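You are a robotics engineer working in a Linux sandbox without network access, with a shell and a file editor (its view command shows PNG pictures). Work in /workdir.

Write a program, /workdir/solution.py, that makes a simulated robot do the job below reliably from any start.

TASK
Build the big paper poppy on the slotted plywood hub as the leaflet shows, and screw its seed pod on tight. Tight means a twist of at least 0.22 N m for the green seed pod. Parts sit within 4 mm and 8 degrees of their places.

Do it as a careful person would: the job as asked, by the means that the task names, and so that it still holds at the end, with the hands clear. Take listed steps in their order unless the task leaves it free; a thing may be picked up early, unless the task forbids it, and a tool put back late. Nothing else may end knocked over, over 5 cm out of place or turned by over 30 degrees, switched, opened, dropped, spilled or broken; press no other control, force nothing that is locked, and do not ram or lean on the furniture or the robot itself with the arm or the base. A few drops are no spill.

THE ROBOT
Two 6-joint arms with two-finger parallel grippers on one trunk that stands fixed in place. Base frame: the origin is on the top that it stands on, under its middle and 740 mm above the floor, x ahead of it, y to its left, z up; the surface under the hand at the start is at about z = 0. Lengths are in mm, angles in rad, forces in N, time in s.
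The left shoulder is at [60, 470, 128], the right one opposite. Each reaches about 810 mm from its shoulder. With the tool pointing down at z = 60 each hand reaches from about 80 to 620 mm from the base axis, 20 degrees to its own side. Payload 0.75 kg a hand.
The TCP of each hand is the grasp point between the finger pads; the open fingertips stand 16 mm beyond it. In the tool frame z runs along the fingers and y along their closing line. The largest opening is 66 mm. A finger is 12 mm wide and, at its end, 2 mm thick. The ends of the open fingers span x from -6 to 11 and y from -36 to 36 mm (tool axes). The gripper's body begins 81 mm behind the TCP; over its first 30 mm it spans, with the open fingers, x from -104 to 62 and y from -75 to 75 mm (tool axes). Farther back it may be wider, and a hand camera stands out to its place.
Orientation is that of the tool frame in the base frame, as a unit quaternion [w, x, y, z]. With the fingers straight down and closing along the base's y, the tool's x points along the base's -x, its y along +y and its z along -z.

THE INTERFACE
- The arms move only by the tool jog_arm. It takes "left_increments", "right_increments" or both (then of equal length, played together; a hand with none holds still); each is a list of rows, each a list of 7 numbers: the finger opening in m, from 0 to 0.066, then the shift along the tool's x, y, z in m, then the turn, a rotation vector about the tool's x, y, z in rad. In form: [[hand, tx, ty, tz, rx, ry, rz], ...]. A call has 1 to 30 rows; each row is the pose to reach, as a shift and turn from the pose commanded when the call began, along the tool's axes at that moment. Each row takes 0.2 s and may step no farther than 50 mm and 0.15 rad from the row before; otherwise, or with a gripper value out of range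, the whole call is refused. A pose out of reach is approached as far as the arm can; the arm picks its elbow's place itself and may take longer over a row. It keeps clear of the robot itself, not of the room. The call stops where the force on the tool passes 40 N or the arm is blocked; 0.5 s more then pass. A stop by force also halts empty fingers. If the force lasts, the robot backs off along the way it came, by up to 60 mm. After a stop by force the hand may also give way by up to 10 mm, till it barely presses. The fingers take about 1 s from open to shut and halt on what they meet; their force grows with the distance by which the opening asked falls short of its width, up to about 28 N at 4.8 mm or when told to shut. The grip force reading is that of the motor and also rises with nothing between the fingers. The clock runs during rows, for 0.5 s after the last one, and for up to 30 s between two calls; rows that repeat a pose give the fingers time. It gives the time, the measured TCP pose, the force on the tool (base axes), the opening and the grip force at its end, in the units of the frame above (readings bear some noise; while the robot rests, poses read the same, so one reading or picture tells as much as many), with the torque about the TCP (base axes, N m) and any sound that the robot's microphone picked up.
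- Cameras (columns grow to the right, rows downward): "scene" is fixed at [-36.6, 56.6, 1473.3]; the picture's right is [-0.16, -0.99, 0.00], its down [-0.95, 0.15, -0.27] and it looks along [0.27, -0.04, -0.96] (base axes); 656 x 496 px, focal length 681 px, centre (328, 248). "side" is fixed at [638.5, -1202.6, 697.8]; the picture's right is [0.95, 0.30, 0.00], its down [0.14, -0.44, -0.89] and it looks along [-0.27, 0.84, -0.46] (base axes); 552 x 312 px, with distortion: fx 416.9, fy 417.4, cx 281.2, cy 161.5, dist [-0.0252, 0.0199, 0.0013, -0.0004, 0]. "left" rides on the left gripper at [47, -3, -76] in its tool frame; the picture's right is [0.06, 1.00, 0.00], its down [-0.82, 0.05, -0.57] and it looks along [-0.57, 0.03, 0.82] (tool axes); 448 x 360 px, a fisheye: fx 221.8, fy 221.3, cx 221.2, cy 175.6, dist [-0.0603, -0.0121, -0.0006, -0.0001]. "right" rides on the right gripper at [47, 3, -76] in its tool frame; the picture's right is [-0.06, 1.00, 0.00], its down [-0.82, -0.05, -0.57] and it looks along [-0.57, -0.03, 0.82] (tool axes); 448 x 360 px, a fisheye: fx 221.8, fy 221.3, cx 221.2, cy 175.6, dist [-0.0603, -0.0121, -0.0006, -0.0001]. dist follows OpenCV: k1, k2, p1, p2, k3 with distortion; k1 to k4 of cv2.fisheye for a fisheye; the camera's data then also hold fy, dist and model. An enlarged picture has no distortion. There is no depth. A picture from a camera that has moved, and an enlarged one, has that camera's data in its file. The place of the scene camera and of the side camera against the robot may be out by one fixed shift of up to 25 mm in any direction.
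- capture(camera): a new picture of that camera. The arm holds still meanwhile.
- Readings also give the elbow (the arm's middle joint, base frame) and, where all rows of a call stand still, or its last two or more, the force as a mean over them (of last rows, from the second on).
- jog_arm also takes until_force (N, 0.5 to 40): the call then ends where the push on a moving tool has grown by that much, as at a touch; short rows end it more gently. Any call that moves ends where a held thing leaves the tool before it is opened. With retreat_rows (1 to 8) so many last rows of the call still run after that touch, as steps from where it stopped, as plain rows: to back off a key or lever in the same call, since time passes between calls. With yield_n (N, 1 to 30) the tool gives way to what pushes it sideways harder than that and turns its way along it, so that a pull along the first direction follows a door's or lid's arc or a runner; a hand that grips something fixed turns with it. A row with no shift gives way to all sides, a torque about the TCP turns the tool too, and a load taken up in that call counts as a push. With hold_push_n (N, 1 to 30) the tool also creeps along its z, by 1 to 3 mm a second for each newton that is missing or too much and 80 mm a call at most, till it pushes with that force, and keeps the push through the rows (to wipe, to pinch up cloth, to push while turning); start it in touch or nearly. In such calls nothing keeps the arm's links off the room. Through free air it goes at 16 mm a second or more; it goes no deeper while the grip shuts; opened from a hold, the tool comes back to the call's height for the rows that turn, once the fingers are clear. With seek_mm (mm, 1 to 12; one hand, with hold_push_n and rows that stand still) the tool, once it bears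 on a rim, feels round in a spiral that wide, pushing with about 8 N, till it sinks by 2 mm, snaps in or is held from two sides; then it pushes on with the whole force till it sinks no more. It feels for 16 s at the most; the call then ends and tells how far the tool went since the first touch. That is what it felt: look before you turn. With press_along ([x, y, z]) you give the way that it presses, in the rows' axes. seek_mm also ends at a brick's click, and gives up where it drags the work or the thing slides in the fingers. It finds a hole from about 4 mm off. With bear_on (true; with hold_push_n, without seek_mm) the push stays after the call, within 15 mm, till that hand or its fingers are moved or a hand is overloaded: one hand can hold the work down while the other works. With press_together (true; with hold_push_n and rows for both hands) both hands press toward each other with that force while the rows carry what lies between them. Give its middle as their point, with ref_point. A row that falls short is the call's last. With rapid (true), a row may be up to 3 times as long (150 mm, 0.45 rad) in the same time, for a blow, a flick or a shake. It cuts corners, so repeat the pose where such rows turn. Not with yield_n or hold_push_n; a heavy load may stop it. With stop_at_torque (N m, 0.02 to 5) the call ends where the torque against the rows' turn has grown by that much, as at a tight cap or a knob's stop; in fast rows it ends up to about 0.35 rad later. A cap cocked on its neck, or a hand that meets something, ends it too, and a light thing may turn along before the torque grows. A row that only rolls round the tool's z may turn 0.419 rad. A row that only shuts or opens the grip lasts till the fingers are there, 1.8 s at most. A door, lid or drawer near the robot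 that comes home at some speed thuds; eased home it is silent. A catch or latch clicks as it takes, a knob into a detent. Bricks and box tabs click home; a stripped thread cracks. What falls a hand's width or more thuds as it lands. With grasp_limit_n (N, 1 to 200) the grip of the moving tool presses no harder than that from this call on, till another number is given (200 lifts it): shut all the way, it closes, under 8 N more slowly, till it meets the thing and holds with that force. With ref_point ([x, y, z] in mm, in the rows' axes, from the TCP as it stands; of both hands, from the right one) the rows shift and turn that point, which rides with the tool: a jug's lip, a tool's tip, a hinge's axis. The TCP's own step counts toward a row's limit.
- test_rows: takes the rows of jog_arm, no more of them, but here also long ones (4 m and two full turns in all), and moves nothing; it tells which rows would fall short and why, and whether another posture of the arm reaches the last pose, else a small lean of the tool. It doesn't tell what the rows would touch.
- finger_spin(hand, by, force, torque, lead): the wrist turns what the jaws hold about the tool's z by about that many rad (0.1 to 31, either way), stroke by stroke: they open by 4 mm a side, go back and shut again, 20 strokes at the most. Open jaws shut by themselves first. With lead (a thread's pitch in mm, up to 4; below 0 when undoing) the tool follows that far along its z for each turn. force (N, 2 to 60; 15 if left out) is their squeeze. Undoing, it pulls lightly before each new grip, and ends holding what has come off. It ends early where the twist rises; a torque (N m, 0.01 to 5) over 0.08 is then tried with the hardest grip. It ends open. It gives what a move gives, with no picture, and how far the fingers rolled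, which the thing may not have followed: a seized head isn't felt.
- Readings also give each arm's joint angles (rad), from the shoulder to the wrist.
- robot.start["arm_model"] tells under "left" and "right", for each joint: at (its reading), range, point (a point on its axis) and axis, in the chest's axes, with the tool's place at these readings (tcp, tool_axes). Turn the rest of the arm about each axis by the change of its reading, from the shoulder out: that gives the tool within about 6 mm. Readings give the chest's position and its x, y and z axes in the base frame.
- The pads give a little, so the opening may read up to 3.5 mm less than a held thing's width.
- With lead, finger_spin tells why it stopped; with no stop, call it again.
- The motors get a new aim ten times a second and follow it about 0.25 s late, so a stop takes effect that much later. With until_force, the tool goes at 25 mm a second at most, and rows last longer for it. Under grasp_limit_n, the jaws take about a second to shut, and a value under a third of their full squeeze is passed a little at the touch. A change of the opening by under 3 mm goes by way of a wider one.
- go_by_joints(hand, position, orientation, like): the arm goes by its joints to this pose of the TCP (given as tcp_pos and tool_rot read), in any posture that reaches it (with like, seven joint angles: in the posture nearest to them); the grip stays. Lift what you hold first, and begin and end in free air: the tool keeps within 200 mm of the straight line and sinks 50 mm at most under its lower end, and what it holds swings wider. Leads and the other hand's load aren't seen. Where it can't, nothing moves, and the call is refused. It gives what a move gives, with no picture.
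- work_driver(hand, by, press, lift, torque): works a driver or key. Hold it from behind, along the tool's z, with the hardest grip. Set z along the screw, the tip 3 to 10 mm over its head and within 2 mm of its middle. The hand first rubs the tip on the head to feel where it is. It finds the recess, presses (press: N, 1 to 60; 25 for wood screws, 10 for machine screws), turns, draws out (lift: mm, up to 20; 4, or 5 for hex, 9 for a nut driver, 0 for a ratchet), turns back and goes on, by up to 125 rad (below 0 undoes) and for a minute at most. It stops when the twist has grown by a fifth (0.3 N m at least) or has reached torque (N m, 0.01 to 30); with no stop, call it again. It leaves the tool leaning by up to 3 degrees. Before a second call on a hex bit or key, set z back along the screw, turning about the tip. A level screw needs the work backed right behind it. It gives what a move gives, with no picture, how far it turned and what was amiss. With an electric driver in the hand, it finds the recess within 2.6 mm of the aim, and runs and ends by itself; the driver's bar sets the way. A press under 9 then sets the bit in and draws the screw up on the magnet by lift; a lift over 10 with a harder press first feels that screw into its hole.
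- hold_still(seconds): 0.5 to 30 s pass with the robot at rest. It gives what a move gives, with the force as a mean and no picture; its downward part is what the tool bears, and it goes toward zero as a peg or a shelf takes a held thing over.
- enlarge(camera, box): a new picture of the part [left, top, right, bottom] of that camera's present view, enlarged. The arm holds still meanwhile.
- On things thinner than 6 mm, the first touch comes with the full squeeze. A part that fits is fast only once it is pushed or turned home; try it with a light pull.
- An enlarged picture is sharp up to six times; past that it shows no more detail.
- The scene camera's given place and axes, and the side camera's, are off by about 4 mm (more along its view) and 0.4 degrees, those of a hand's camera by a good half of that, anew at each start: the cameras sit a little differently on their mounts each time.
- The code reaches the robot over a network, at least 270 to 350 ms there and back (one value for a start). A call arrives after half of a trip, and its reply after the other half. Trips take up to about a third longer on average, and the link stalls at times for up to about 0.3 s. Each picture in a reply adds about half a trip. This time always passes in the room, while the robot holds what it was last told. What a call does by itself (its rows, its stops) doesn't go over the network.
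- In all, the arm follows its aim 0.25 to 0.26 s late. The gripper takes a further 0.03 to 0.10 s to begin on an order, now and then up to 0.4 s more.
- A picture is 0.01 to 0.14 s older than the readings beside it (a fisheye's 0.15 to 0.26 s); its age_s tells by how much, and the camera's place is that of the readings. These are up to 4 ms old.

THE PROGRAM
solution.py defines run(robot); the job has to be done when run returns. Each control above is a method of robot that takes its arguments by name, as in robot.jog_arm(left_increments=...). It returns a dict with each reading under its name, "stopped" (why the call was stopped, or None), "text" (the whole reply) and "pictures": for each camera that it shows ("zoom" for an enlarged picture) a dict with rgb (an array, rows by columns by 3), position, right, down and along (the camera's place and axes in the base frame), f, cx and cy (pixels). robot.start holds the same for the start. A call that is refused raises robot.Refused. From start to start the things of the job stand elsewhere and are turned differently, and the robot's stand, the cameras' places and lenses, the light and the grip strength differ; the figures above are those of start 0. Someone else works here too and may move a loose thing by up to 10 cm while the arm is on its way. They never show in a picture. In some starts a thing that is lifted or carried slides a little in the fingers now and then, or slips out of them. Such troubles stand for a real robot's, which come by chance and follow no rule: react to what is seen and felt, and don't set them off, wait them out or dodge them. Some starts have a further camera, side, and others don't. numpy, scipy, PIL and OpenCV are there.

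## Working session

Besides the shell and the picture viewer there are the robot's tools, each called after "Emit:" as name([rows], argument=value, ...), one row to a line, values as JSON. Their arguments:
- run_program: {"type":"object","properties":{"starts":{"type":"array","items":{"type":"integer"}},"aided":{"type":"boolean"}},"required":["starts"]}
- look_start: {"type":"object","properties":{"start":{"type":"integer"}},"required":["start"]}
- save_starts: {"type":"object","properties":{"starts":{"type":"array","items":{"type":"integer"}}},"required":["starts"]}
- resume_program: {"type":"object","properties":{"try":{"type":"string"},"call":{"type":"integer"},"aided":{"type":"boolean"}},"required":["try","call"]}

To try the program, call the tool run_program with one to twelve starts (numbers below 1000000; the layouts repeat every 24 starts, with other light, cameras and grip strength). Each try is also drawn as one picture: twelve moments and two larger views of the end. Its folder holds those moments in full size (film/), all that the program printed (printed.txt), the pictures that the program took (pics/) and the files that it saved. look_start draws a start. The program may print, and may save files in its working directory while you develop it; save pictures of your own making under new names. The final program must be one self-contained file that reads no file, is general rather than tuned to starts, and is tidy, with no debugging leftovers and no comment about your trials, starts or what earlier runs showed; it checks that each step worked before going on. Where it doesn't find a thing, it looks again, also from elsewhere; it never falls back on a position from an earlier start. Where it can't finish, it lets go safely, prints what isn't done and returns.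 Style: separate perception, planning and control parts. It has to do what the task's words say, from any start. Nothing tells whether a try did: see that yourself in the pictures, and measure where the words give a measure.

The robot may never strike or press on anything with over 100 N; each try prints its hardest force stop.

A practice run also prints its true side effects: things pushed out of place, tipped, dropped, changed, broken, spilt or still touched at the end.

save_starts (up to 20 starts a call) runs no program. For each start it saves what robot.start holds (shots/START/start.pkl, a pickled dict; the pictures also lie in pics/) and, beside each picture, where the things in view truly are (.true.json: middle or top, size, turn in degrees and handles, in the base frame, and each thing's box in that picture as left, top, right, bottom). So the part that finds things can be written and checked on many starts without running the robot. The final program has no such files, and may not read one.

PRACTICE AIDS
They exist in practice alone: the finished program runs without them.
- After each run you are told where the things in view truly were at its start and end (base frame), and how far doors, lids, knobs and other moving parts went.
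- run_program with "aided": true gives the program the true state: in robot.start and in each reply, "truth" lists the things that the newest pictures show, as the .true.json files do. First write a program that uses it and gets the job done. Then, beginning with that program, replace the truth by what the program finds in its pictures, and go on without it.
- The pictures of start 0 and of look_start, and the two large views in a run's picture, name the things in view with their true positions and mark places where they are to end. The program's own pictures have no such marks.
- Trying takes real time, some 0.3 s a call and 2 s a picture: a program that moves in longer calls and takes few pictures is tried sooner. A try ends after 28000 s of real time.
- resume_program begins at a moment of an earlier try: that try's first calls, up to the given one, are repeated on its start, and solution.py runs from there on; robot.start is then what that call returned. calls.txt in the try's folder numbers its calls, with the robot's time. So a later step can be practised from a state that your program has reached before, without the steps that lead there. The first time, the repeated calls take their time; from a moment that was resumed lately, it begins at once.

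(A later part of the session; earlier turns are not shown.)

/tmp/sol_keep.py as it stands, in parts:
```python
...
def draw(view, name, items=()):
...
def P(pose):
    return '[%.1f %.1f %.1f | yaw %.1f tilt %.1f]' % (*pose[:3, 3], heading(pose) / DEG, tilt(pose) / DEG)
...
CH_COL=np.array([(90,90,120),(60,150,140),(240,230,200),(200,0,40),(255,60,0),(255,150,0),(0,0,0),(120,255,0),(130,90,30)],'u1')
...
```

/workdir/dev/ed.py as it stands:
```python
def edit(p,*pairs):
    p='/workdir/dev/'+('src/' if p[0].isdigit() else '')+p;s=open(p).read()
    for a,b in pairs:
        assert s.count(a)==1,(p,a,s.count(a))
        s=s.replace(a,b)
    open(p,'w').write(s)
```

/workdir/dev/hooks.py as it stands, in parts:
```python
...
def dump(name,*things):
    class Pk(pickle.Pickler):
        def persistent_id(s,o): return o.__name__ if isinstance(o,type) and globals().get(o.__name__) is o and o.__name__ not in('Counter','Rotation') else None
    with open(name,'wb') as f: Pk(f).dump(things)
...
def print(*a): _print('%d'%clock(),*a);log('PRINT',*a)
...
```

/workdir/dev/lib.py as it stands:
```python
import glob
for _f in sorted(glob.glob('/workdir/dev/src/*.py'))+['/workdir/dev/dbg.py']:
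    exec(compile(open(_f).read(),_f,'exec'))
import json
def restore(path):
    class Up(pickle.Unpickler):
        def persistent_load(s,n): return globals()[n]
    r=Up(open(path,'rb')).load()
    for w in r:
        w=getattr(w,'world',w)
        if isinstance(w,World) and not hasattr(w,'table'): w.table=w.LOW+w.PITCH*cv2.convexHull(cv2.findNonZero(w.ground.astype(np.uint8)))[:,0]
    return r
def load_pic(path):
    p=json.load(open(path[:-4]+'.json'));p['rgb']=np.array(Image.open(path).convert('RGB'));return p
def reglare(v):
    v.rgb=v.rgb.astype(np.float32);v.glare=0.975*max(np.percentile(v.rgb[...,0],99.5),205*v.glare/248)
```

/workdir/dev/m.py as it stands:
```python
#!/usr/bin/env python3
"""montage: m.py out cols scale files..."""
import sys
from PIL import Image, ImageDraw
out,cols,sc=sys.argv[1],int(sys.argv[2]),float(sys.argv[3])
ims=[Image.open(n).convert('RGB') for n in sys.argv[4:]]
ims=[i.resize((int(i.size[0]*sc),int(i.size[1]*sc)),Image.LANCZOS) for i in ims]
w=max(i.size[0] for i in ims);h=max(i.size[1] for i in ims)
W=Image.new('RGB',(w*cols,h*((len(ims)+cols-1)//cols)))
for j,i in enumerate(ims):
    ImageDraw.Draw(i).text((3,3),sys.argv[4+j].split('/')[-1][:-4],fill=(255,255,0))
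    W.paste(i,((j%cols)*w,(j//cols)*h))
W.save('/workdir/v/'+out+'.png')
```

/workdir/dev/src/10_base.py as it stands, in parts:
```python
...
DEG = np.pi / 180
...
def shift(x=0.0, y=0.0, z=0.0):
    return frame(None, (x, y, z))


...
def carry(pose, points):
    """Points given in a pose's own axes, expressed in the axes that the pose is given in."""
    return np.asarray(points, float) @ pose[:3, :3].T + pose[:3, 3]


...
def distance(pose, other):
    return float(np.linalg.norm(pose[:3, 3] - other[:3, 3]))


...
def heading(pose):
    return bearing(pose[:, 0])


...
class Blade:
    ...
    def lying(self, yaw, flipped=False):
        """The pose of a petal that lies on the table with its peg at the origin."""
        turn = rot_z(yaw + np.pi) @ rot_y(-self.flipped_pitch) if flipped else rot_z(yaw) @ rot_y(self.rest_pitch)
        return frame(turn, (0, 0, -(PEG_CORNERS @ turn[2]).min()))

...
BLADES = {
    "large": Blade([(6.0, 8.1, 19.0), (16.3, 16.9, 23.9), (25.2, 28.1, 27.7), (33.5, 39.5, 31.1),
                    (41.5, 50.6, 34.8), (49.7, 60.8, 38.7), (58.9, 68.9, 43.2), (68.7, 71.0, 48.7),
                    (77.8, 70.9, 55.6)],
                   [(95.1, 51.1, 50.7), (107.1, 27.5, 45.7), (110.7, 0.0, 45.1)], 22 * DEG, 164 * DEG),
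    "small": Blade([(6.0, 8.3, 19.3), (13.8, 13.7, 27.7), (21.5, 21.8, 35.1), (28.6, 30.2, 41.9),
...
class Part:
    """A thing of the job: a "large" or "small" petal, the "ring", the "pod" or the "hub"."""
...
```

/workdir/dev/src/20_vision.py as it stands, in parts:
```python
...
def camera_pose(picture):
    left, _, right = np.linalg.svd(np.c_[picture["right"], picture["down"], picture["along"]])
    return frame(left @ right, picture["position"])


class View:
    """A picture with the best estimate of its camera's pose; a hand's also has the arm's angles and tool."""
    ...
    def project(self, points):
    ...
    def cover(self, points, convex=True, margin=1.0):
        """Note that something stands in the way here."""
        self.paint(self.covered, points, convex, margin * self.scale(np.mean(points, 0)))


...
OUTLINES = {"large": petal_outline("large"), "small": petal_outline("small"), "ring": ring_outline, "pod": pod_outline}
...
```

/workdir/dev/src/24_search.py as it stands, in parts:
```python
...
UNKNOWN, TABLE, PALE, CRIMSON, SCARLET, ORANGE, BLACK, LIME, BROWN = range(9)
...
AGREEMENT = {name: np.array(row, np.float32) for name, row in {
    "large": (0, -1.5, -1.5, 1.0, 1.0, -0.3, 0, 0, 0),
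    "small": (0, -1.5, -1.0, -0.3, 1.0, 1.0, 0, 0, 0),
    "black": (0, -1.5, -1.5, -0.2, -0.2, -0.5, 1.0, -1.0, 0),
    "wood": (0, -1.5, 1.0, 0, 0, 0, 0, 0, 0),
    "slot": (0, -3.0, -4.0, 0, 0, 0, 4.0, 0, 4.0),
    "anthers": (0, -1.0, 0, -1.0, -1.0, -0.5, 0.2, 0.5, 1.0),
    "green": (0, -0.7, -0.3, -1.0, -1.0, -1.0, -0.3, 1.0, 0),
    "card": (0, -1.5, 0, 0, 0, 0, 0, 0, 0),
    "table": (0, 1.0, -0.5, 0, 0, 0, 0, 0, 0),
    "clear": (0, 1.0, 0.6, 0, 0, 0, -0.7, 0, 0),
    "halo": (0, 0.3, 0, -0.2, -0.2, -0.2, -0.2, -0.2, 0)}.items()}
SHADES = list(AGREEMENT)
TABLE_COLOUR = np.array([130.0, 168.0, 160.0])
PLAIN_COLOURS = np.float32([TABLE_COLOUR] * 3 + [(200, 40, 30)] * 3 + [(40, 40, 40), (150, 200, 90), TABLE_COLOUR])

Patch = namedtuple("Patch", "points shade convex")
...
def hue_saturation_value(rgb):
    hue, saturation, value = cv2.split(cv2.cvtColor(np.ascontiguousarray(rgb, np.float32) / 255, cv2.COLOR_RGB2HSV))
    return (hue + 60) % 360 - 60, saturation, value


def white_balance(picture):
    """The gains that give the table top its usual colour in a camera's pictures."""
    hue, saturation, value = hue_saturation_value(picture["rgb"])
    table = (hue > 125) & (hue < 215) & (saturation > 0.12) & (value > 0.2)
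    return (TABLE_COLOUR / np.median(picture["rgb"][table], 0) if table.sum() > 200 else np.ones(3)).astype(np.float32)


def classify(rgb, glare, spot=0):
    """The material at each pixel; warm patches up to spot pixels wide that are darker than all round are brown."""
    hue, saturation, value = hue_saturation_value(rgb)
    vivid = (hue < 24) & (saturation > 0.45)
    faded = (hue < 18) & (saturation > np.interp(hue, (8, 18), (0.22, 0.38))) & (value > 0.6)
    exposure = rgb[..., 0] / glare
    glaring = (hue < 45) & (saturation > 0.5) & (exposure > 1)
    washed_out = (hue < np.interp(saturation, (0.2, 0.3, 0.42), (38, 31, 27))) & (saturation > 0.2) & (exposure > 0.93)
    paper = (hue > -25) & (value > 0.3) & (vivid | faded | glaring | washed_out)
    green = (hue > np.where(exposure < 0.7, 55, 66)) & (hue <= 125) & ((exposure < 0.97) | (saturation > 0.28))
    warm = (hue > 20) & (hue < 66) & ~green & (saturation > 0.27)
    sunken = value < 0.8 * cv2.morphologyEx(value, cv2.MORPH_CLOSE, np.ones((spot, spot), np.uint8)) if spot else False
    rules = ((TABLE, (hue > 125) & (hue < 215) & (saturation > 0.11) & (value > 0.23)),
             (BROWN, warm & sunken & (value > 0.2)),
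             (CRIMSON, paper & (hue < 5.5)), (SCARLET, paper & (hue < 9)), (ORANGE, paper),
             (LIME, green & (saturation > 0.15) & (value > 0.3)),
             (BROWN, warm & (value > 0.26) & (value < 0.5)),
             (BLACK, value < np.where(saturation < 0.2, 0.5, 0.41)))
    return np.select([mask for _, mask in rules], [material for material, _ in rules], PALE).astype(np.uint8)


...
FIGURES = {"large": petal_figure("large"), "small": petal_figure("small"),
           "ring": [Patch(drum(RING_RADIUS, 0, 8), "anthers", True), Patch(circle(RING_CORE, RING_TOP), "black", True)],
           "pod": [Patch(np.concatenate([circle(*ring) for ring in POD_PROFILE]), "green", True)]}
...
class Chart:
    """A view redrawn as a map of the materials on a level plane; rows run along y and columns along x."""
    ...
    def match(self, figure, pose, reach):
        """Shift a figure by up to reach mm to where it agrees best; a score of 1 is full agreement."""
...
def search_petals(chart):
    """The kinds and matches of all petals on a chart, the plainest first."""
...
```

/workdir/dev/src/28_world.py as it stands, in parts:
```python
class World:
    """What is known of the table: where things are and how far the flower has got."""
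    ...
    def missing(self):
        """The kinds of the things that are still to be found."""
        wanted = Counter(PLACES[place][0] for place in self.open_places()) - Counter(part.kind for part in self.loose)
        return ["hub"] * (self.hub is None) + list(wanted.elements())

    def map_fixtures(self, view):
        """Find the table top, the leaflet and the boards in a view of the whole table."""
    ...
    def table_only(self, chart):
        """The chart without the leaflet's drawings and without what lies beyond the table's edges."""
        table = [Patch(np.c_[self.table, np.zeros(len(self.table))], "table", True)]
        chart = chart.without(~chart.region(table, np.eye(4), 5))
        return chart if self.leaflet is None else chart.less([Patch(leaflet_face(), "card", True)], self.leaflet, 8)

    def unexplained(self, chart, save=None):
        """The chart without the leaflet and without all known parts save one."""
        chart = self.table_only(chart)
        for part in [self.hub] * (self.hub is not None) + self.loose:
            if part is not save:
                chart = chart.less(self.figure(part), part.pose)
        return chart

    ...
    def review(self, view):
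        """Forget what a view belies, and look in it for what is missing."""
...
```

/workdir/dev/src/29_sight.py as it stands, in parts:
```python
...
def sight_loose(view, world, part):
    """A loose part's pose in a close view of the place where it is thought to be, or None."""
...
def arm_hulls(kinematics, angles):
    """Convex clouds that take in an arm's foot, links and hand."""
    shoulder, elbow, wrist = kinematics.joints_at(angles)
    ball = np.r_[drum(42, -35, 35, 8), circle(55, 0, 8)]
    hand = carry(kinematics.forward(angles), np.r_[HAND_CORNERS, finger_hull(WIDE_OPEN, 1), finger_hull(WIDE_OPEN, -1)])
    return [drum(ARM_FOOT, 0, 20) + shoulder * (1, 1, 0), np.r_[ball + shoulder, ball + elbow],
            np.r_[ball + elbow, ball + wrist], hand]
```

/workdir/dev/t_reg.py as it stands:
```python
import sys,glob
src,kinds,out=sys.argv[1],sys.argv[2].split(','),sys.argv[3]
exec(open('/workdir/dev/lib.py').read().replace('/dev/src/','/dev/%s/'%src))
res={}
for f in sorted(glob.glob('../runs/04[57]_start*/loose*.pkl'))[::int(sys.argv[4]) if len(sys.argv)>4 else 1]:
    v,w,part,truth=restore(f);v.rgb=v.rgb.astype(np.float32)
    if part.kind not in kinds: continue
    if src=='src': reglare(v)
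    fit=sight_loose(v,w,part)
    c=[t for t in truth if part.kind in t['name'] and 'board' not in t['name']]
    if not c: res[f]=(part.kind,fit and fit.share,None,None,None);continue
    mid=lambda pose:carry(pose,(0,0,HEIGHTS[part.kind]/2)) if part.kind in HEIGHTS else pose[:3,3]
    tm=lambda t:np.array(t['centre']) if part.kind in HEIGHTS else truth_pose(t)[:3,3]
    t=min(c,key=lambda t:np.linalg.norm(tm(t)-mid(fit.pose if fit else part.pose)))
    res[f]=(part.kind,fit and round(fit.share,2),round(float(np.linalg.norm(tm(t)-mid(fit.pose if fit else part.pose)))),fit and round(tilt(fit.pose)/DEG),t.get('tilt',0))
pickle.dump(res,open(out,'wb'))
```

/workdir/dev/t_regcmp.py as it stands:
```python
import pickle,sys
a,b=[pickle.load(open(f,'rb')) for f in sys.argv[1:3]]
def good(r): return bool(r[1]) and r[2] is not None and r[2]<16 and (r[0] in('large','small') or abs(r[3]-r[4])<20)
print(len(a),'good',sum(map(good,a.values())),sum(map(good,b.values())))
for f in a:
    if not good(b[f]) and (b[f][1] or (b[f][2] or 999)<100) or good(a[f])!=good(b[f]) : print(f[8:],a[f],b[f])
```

```bash
cd /workdir/dev; cat > t_w.py <<'EOF'
exec(open('lib.py').read())
v,w,truth=restore('../runs/050_start225/survey113.pkl');v.rgb=v.rgb.astype(np.float32)
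print('glare',v.glare,v.size)
ims=[]
mat=classify(v.rgb,v.glare)
for p in ((76,-249,20),(325,-616,20),(367,-372,12),(221,-176,10)):
    u=v.project(np.array(p,float)).astype(int);r=45
    x0,y0=max(u[0]-r,0),max(u[1]-r,0)
    c=v.rgb[y0:y0+2*r,x0:x0+2*r];m=CH_COL[mat[y0:y0+2*r,x0:x0+2*r]]
    im=np.zeros((4*r,2*r,3),'u1');im[:c.shape[0],:c.shape[1]]=np.clip(c,0,255);im[2*r:2*r+c.shape[0],:c.shape[1]]=m
    ims.append(cv2.resize(im,None,fx=4,fy=4,interpolation=cv2.INTER_NEAREST))
    h,s,val=hue_saturation_value(v.rgb)
    if p[2]>=12:
      print(p)
      for dy in range(-16,17,8): print(' '.join('%3.0f/%.2f/%.2f'%(h[u[1]+dy,u[0]+dx],s[u[1]+dy,u[0]+dx],v.rgb[u[1]+dy,u[0]+dx,0]/v.glare) for dx in range(-16,17,4)))
Image.fromarray(np.hstack(ims)).save('../v/a.png')
EOF
python3 t_w.py
```

```text
glare 250.55191 [656 496]
(76, -249, 20)
142/0.11/0.72  34/0.18/0.84  27/0.38/0.97  35/0.42/1.02  48/0.26/1.03  50/0.25/1.01  63/0.21/1.02  62/0.20/1.03  54/0.21/1.02
 29/0.50/1.02  30/0.51/1.02  24/0.67/1.01  22/0.64/1.02  23/0.60/1.02  24/0.55/1.02  25/0.45/1.02  36/0.31/1.03  39/0.26/1.02
 31/0.47/0.99  33/0.40/1.02  33/0.38/1.02  26/0.49/1.00  21/0.62/1.02  19/0.64/1.02  18/0.67/1.02  17/0.65/1.02  16/0.61/1.02
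 31/0.41/1.02  37/0.30/1.02  31/0.36/1.01  32/0.31/1.02  28/0.36/1.01  22/0.44/1.02  15/0.61/1.02  10/0.64/0.96   9/0.46/0.54
135/0.09/0.93  49/0.12/0.98  29/0.28/0.97  23/0.38/0.99  18/0.47/1.01  10/0.51/0.93   6/0.35/0.63  10/0.20/0.55  11/0.16/0.49
(325, -616, 20)
 19/0.22/0.56  17/0.22/0.56 126/0.08/0.69 149/0.17/0.68 153/0.17/0.71 151/0.17/0.74 152/0.17/0.76 152/0.17/0.77 151/0.17/0.76
148/0.14/0.70  80/0.08/0.59  11/0.29/0.41   7/0.29/0.32  10/0.32/0.34  10/0.51/0.52  13/0.55/0.94  18/0.43/0.98  25/0.33/0.94
150/0.16/0.75 148/0.16/0.68  57/0.08/0.52   8/0.39/0.56  10/0.60/0.95  18/0.53/1.02  20/0.49/1.02  23/0.44/1.02  27/0.38/1.03
150/0.15/0.84 143/0.13/0.77  49/0.12/0.74  14/0.61/1.01  18/0.56/1.02  20/0.52/1.01  22/0.47/1.02  26/0.40/1.03  26/0.45/1.01
147/0.14/0.90 143/0.13/0.84 127/0.10/0.79  18/0.54/0.96  20/0.55/1.02  22/0.53/1.02  26/0.46/1.03  25/0.48/1.02  29/0.42/1.02
(367, -372, 12)
 27/0.47/1.00  32/0.42/1.02  41/0.36/1.03  42/0.36/1.03  38/0.41/1.02  33/0.47/1.02  32/0.47/1.02  37/0.41/1.02  43/0.35/1.03
 36/0.41/1.03  42/0.36/1.02  45/0.34/1.02  45/0.34/1.02  46/0.34/1.02  43/0.35/1.03  38/0.40/1.02  33/0.46/1.02  33/0.46/1.02
 34/0.47/1.02  35/0.45/1.02  42/0.38/1.03  45/0.34/1.03  45/0.34/1.03  44/0.35/1.02  41/0.36/1.02  40/0.37/1.02  39/0.40/1.03
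 42/0.36/1.03  43/0.36/1.03  35/0.44/1.02  34/0.45/1.02  39/0.40/1.02  44/0.34/1.03  43/0.35/1.02  41/0.36/1.02  41/0.37/1.02
 47/0.36/1.03  51/0.33/1.02  51/0.31/1.02  48/0.32/1.03  39/0.40/1.02  34/0.45/1.02  37/0.42/1.02  42/0.36/1.02  42/0.36/1.02
```

View /workdir/v/a.png

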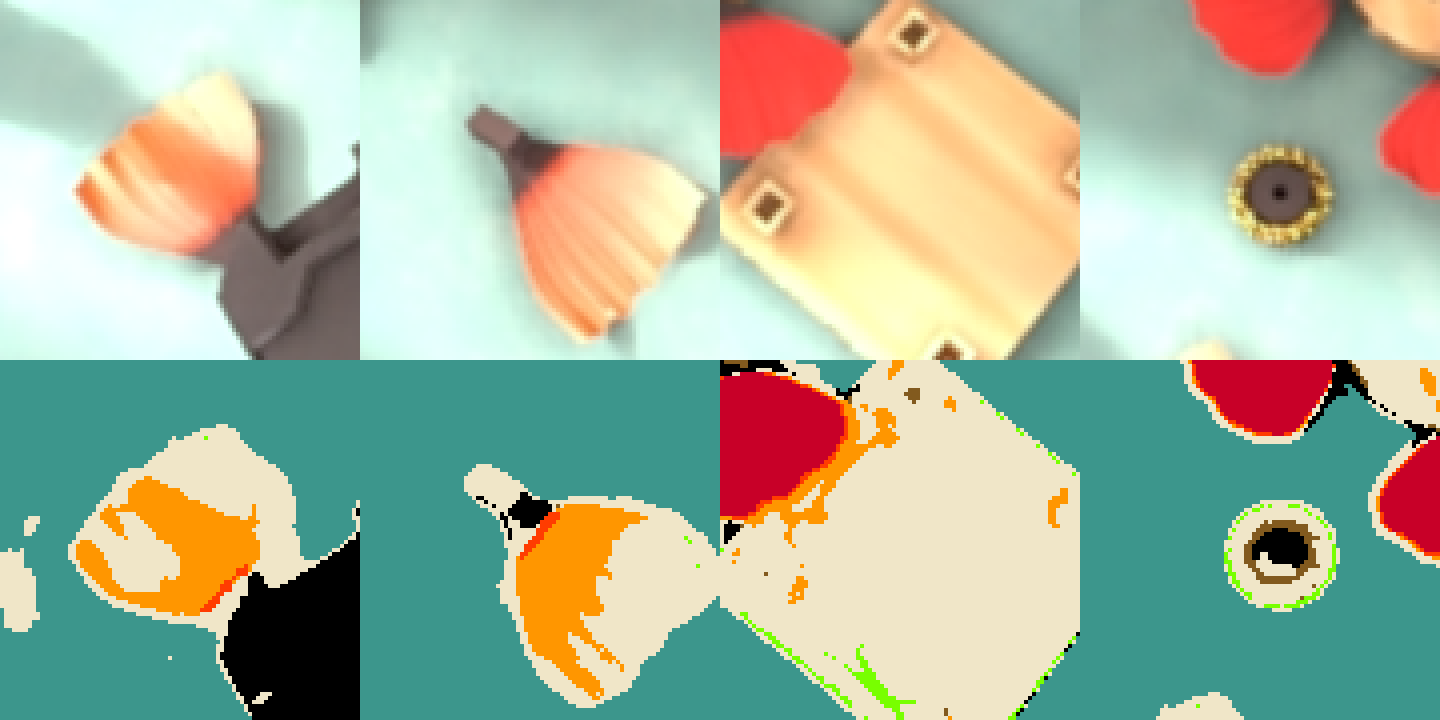

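```bash
cd /workdir/dev; rm -rf src_old; cp -r src src_old; cat t_first.py; grep -n "PALE" src/*.py; ls ../shots | wc -l; nproc; ls ../runs/04[579]_start*/survey*.pkl ../runs/050_start*/survey*.pkl | sed 's/\/survey.*//' | uniq -c | awk '{print $2":"$1}' | sed 's/..\/runs\///' | tr '\n' ' '
```

```text
import sys,glob
src,out=sys.argv[1:3]
exec(open('/workdir/dev/lib.py').read().replace('/dev/src/','/dev/%s/'%src))
res={}
for f in sorted(glob.glob('../runs/04[57]_start*/state0002.pkl')):
    b,start=restore(f);w=World();p=start['pictures']['scene'];v=View(p,camera_pose(p),white_balance(p))
    for a in b.arms.values():
        for hull in arm_hulls(a.kin,a.angles): v.cover(hull)
    w.map_fixtures(v);w.review(v)
    res[f]=(w.missing(),[(q.kind,q.pose) for q in [w.hub]*(w.hub is not None)+w.loose]+[('board',x.pose) for x in w.boards])
pickle.dump(res,open(out,'wb'))
src/24_search.py:4:UNKNOWN, TABLE, PALE, CRIMSON, SCARLET, ORANGE, BLACK, LIME, BROWN = range(9)
src/24_search.py:56:    return np.select([mask for _, mask in rules], [material for material, _ in rules], PALE).astype(np.uint8)
src/28_world.py:71:            chart = chart.without(region & np.isin(chart.material, (PALE, BROWN)))
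24
2
047_start144:75 047_start146:78 047_start147:78 047_start149:78 047_start151:2 047_start154:1 047_start157:21 047_start159:2 047_start161:109 047_start163:53 047_start165:80 047_start167:28 050_start225:123 050_start227:4 
```

```bash
cd /workdir/dev; cat > /tmp/e.py <<'EOF'
from ed import edit
edit('src/24_search.py',
('''UNKNOWN, TABLE, PALE, CRIMSON, SCARLET, ORANGE, BLACK, LIME, BROWN = range(9)
''','''UNKNOWN, TABLE, PALE, CRIMSON, SCARLET, ORANGE, BLACK, LIME, BROWN, BURNT = range(10)
'''),
('''    "large": (0, -1.5, -1.5, 1.0, 1.0, -0.3, 0, 0, 0),
    "small": (0, -1.5, -1.0, -0.3, 1.0, 1.0, 0, 0, 0),
    "black": (0, -1.5, -1.5, -0.2, -0.2, -0.5, 1.0, -1.0, 0),
    "wood": (0, -1.5, 1.0, 0, 0, 0, 0, 0, 0),
    "slot": (0, -3.0, -4.0, 0, 0, 0, 4.0, 0, 4.0),
    "anthers": (0, -1.0, 0, -1.0, -1.0, -0.5, 0.2, 0.5, 1.0),
    "green": (0, -0.7, -0.3, -1.0, -1.0, -1.0, -0.3, 1.0, 0),
    "card": (0, -1.5, 0, 0, 0, 0, 0, 0, 0),
    "table": (0, 1.0, -0.5, 0, 0, 0, 0, 0, 0),
    "clear": (0, 1.0, 0.6, 0, 0, 0, -0.7, 0, 0),
    "halo": (0, 0.3, 0, -0.2, -0.2, -0.2, -0.2, -0.2, 0)}.items()}''',
'''    "large": (0, -1.5, -1.5, 1.0, 1.0, -0.3, 0, 0, 0, -1.5),
    "small": (0, -1.5, -1.0, -0.3, 1.0, 1.0, 0, 0, 0, 0.3),
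    "black": (0, -1.5, -1.5, -0.2, -0.2, -0.5, 1.0, -1.0, 0, -2.5),
    "wood": (0, -1.5, 1.0, 0, 0, 0, 0, 0, 0, 1.0),
    "slot": (0, -3.0, -4.0, 0, 0, 0, 4.0, 0, 4.0, -4.0),
    "anthers": (0, -1.0, 0, -1.0, -1.0, -0.5, 0.2, 0.5, 1.0, 0),
    "green": (0, -0.7, -0.3, -1.0, -1.0, -1.0, -0.3, 1.0, 0, -0.3),
    "card": (0, -1.5, 0, 0, 0, 0, 0, 0, 0, 0),
    "table": (0, 1.0, -0.5, 0, 0, 0, 0, 0, 0, -0.5),
    "clear": (0, 1.0, 0.6, 0, 0, 0, -0.7, 0, 0, 0.6),
    "halo": (0, 0.3, 0, -0.2, -0.2, -0.2, -0.2, -0.2, 0, -0.2)}.items()}'''),
('''PLAIN_COLOURS = np.float32([TABLE_COLOUR] * 3 + [(200, 40, 30)] * 3 + [(40, 40, 40), (150, 200, 90), TABLE_COLOUR])
''','''PLAIN_COLOURS = np.float32([TABLE_COLOUR] * 3 + [(200, 40, 30)] * 3 + [(40, 40, 40), (150, 200, 90)]
                           + [TABLE_COLOUR] * 2)
'''),
('''    """The material at each pixel; warm patches up to spot pixels wide that are darker than all round are brown."""
''','''    """The material at each pixel; warm patches up to spot pixels wide that are darker than all round are brown.

    Wood and orange paper look alike where strong light has burnt them out.
    """
'''),
('''             (BLACK, value < np.where(saturation < 0.2, 0.5, 0.41)))''',
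'''             (BLACK, value < np.where(saturation < 0.2, 0.5, 0.41)),
             (BURNT, (hue < 75) & (saturation > 0.1) & (exposure > 0.96)))'''))
edit('src/28_world.py',("np.isin(chart.material, (PALE, BROWN))","np.isin(chart.material, (PALE, BROWN, BURNT))"))
EOF
PYTHONPATH=.:$PYTHONPATH python3 /tmp/e.py
cat > t_sv.py <<'EOF'
import sys,glob
src=sys.argv[1]
exec(open('/workdir/dev/lib.py').read().replace('/dev/src/','/dev/%s/'%src))
cv2.setNumThreads(1)
T={'a':(76,-249),'b':(325,-616)}
for n in [3,40]+list(range(113,127)):
    v,w,truth=restore('../runs/050_start225/survey%03d.pkl'%n);v.rgb=v.rgb.astype(np.float32)
    mid=lambda p:carry(p.pose,(42.5,0,44.5))[:2]
    w.loose=[p for p in w.loose if p.kind!='small' or min(np.linalg.norm(mid(p)-t) for t in T.values())>60]
    chart=w.unexplained(Chart(v,w.LOW,w.HIGH,10.,w.PITCH))
    out=['%s(%.0f,%.0f y%.0f s%.2f c%.2f)'%(k[0],*carry(m.pose,(42.5,0,44.5))[:2],heading(m.pose)/DEG,m.score,m.clash) for k,m in search_petals(chart)]
    full=w.table_only(Chart(v,w.LOW,w.HIGH,10.,w.PITCH))
    cl=[]
    for c,yaw in ((T['a'],82),(T['b'],-93)):
        p=BLADES['small'].lying(yaw*DEG);p=shift(*(c-carry(p,(42.5,0,44.5))[:2]))@p
        m=full.match(FIGURES['small'],p,24);cl.append('%.2f/%.2f'%(m.score,m.clash))
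    m=full.match(FIGURES['ring'],shift(221,-176),24)
    print(n,'hand' if v.tool is not None else 'scene',*cl,'ring %.2f/%.2f'%(m.score,m.clash),*out)
EOF
(python3 t_sv.py src_old > /tmp/o1 2>&1 &  python3 t_sv.py src > /tmp/o2 2>&1; wait); cat /tmp/o1; echo; cat /tmp/o2
```

```text
3 scene 0.01/-0.00 0.00/-0.00 ring 0.09/0.39
40 hand 0.00/-0.00 0.00/-0.00 ring 0.00/-0.00
113 scene 0.07/0.42 -0.04/0.52 ring 0.34/0.10
114 scene 0.00/-0.00 0.00/-0.00 ring 0.10/0.36
115 hand 0.05/0.46 0.00/-0.00 ring 0.49/0.04
116 hand 0.08/0.30 0.00/-0.00 ring 0.65/0.01
117 hand 0.34/0.03 0.00/-0.00 ring 0.03/0.00 s(137,-162 y99 s0.37 c0.08)
118 hand 0.00/-0.00 0.00/-0.00 ring 0.58/0.00
119 hand -0.00/-0.00 0.00/-0.00 ring 0.19/0.02
120 hand 0.05/0.22 -0.14/0.57 ring 0.60/0.01
121 hand 0.00/-0.00 0.00/-0.00 ring 0.00/-0.00
122 hand 0.00/-0.00 0.01/0.00 ring 0.00/-0.00
123 hand 0.00/-0.00 0.00/-0.00 ring 0.00/-0.00
124 hand 0.00/-0.00 0.39/0.30 ring 0.00/-0.00 s(315,-621 y-93 s0.39 c0.30)
125 hand 0.16/0.41 0.00/-0.00 ring 0.06/0.00
126 hand 0.22/0.39 0.00/-0.00 ring 0.64/0.01

3 scene 0.01/-0.00 0.00/-0.00 ring 0.09/0.39
40 hand 0.00/-0.00 0.00/-0.00 ring 0.00/-0.00
113 scene 0.48/0.10 0.41/0.17 ring 0.34/0.10 s(76,-262 y84 s0.47 c0.10) s(328,-634 y-96 s0.41 c0.16)
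114 scene 0.00/-0.00 0.00/-0.00 ring 0.10/0.36
115 hand 0.41/0.19 0.00/-0.00 ring 0.49/0.04 s(77,-259 y84 s0.43 c0.17)
116 hand 0.43/0.03 0.00/-0.00 ring 0.65/0.01 s(78,-249 y81 s0.44 c0.03)
117 hand 0.35/0.02 0.00/-0.00 ring 0.03/0.00 s(137,-162 y99 s0.38 c0.07)
118 hand 0.00/-0.00 0.00/-0.00 ring 0.58/0.00
119 hand -0.00/-0.00 0.00/-0.00 ring 0.19/0.02
120 hand 0.43/0.10 0.36/0.19 ring 0.60/0.01 s(80,-255 y81 s0.44 c0.10) s(316,-620 y-93 s0.37 c0.18)
121 hand 0.00/-0.00 0.00/-0.00 ring 0.00/-0.00
122 hand 0.00/-0.00 0.01/0.00 ring 0.00/-0.00
123 hand 0.00/-0.00 0.00/-0.00 ring 0.00/-0.00
124 hand 0.00/-0.00 0.67/0.08 ring 0.00/-0.00 s(315,-623 y-93 s0.67 c0.08)
125 hand 0.38/0.23 0.00/-0.00 ring 0.06/0.00 s(77,-262 y84 s0.39 c0.23)
126 hand 0.61/0.09 0.00/-0.00 ring 0.64/0.01 s(76,-250 y81 s0.60 c0.10)
```

```bash
cd /workdir/dev; cat > /tmp/e.py <<'EOF'
from ed import edit
edit('src/24_search.py',
('''    sunken = value <''','''    lit_black = (hue < 22) & (saturation < 0.3) & (value < 0.6)
    sunken = value <'''),
('''             (BLACK, value < np.where(saturation < 0.2, 0.5, 0.41)),''',
'''             (BLACK, lit_black | (value < np.where(saturation < 0.2, 0.5, 0.41))),'''))
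EOF
PYTHONPATH=.:$PYTHONPATH python3 /tmp/e.py
cat > t_first2.py <<'EOF'
import sys,glob
src,out=sys.argv[1:3]
exec(open('/workdir/dev/lib.py').read().replace('/dev/src/','/dev/%s/'%src))
cv2.setNumThreads(1)
res={}
for f in sorted(glob.glob('../runs/04[57]_start*/state0002.pkl')+glob.glob('../runs/050_start*/state0002.pkl')):
    b,start=restore(f);w=World();p=start['pictures']['scene'];v=View(p,camera_pose(p),white_balance(p))
    for a in b.arms.values():
        for hull in arm_hulls(a.kin,a.angles): v.cover(hull)
    w.map_fixtures(v);w.review(v)
    res[f]=(w.missing(),[(q.kind,q.pose) for q in [w.hub]*(w.hub is not None)+w.loose]+[('board',x.pose) for x in w.boards])
pickle.dump(res,open(out,'wb'))
EOF
cat > t_first2cmp.py <<'EOF'
import pickle,numpy as np
a,b=[pickle.load(open(f,'rb')) for f in('/tmp/f_old.pkl','/tmp/f_new.pkl')]
for f in a:
    def only(x,y): return ['%s(%.0f,%.0f y%.0f)'%(k,*p[:2,3],np.degrees(np.arctan2(p[1,0],p[0,0]))) for k,p in x if not any(k==k2 and np.linalg.norm(p[:3,3]-q[:3,3])<12 for k2,q in y)]
    o,n=only(a[f][1],b[f][1]),only(b[f][1],a[f][1])
    if o or n: print(f[8:20],'missing',a[f][0],'->',b[f][0],'old only',o,'new only',n)
print(len(a))
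EOF
export OMP_NUM_THREADS=1 OPENBLAS_NUM_THREADS=1; python3 t_sv.py src | grep -E "^(3|11[3-7]|12[0456]) "; (python3 t_first2.py src_old /tmp/f_old.pkl & python3 t_first2.py src /tmp/f_new.pkl; wait); python3 t_first2cmp.py
```

```text
3 scene 0.01/-0.00 0.00/-0.00 ring 0.73/0.01
113 scene 0.54/0.06 0.52/0.10 ring 0.47/0.02 s(76,-262 y84 s0.54 c0.06) s(328,-634 y-96 s0.52 c0.09)
114 scene 0.00/-0.00 0.00/-0.00 ring 0.72/0.01
115 hand 0.49/0.14 0.00/-0.00 ring 0.50/0.03 s(77,-259 y84 s0.51 c0.12)
116 hand 0.43/0.03 0.00/-0.00 ring 0.65/0.01 s(78,-249 y81 s0.44 c0.03)
117 hand 0.35/0.02 0.00/-0.00 ring 0.03/0.00 s(137,-162 y99 s0.38 c0.07)
120 hand 0.47/0.08 0.45/0.14 ring 0.60/0.01 s(80,-255 y81 s0.47 c0.08) s(316,-620 y-93 s0.45 c0.13)
124 hand 0.00/-0.00 0.68/0.08 ring 0.00/-0.00 s(315,-623 y-93 s0.68 c0.08)
125 hand 0.44/0.20 0.00/-0.00 ring 0.06/0.00 s(77,-262 y84 s0.45 c0.20)
126 hand 0.63/0.07 0.00/-0.00 ring 0.64/0.01 s(76,-250 y81 s0.62 c0.08)
045_start77/ missing ['large', 'small'] -> ['large', 'small'] old only ['board(672,-60 y-90)'] new only ['board(372,216 y0)']
050_start225 missing ['small', 'small', 'small'] -> ['small'] old only [] new only ['small(62,-301 y84)', 'small(326,-561 y-93)']
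36
```

```bash
cd /workdir/dev; export OMP_NUM_THREADS=1 OPENBLAS_NUM_THREADS=1; cat > t_b.py <<'EOF'
exec(open('lib.py').read())
import os
T={'a':((76,-249),82),'b':((325,-616),-93)}
fs=[]
for n,k in ((116,'a'),(126,'a'),(120,'a'),(124,'b'),(120,'b')):
    v,w,truth=restore('../runs/050_start225/survey%03d.pkl'%n);v.rgb=v.rgb.astype(np.float32)
    c,yaw=T[k];p=BLADES['small'].lying(yaw*DEG);p=shift(*(c-carry(p,(42.5,0,44.5))[:2]))@p
    w.loose=[q for q in w.loose if q.kind!='small' or distance(q.pose,p)>60];part=Part('small',shift(8,-9)@p);w.loose.append(part)
    f=sight_loose(v,w,part)
    print(n,k,P(p),f and (P(f.pose),round(f.share,2),f.count))
    draw(v,'/tmp/b%d%s'%(n,k),[(OUTLINES['small'],f.pose,(255,0,255))] if f else []);fs.append('/tmp/b%d%s.jpg'%(n,k))
os.system('python3 m.py a 3 0.6 '+' '.join(fs))
EOF
python3 t_b.py; sed -i "s#'../runs/04\[57\]_start\*/loose\*.pkl'))#'../runs/047_start*/loose*.pkl')+glob.glob('../runs/050_start*/loose*.pkl'))#; s/^    if src=='src': reglare(v)/    if '047_' in f: reglare(v)/" t_reg.py; ls ../runs/047_start*/loose*.pkl ../runs/050_start*/loose*.pkl | wc -l; (timeout 500 python3 t_reg.py src_old large,small,ring,pod /tmp/r_old.pkl 2 & timeout 500 python3 t_reg.py src large,small,ring,pod /tmp/r_new.pkl 2; wait); python3 t_regcmp.py /tmp/r_old.pkl /tmp/r_new.pkl
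```

```text
116 a [67.5 -309.7 3.9 | yaw 82.0 tilt 41.0] ('[71.3 -309.1 7.0 | yaw 81.2 tilt 39.4]', 1.0, 50)
126 a [67.5 -309.7 3.9 | yaw 82.0 tilt 41.0] ('[68.1 -309.3 1.4 | yaw 79.1 tilt 37.6]', 0.96, 114)
120 a [67.5 -309.7 3.9 | yaw 82.0 tilt 41.0] ('[72.1 -318.0 4.6 | yaw 82.0 tilt 36.6]', 0.72, 57)
124 b [328.2 -554.8 3.9 | yaw -93.0 tilt 41.0] ('[320.3 -561.5 3.7 | yaw -90.9 tilt 38.9]', 1.0, 119)
120 b [328.2 -554.8 3.9 | yaw -93.0 tilt 41.0] ('[321.7 -560.0 3.8 | yaw -90.3 tilt 41.6]', 0.98, 113)
399
200 good 171 172
047_start144/loose024.pkl ('small', 0.63, 22, 47, 46) ('small', 0.63, 22, 47, 46)
047_start144/loose036.pkl ('small', None, 22, None, 46) ('small', None, 22, None, 46)
047_start154/loose020.pkl ('large', None, 8, None, 20) ('large', 0.56, 12, 20, 20)
047_start154/loose032.pkl ('large', None, 12, None, 20) ('large', None, 12, None, 20)
047_start157/loose163.pkl ('ring', None, 3, None, 38) ('ring', None, 3, None, 38)
047_start157/loose193.pkl ('pod', None, 3, None, 78) ('pod', None, 3, None, 78)
047_start161/loose178.pkl ('pod', 0.94, 7, 18, 42) ('pod', 0.94, 7, 18, 42)
047_start163/loose212.pkl ('pod', 1.0, 17, 124, 124) ('pod', 1.0, 17, 124, 124)
050_start217/loose033.pkl ('large', 0.86, 17, 27, 28) ('large', 0.86, 17, 27, 28)
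050_start220/loose033.pkl ('large', 0.95, 22, 28, 29) ('large', 0.95, 22, 28, 29)
050_start220/loose112.pkl ('small', 1.0, 25, 45, 45) ('small', 1.0, 25, 45, 45)
050_start222/loose015.pkl ('large', 0.97, 18, 27, 28) ('large', 0.97, 18, 27, 28)
050_start225/loose039.pkl ('large', 0.89, 20, 26, 27) ('large', 0.9, 20, 26, 27)
050_start227/loose080.pkl ('small', 0.97, 21, 38, 38) ('small', 0.97, 21, 38, 38)
050_start227/loose170.pkl ('pod', None, 8, None, 0) ('pod', None, 8, None, 0)
```

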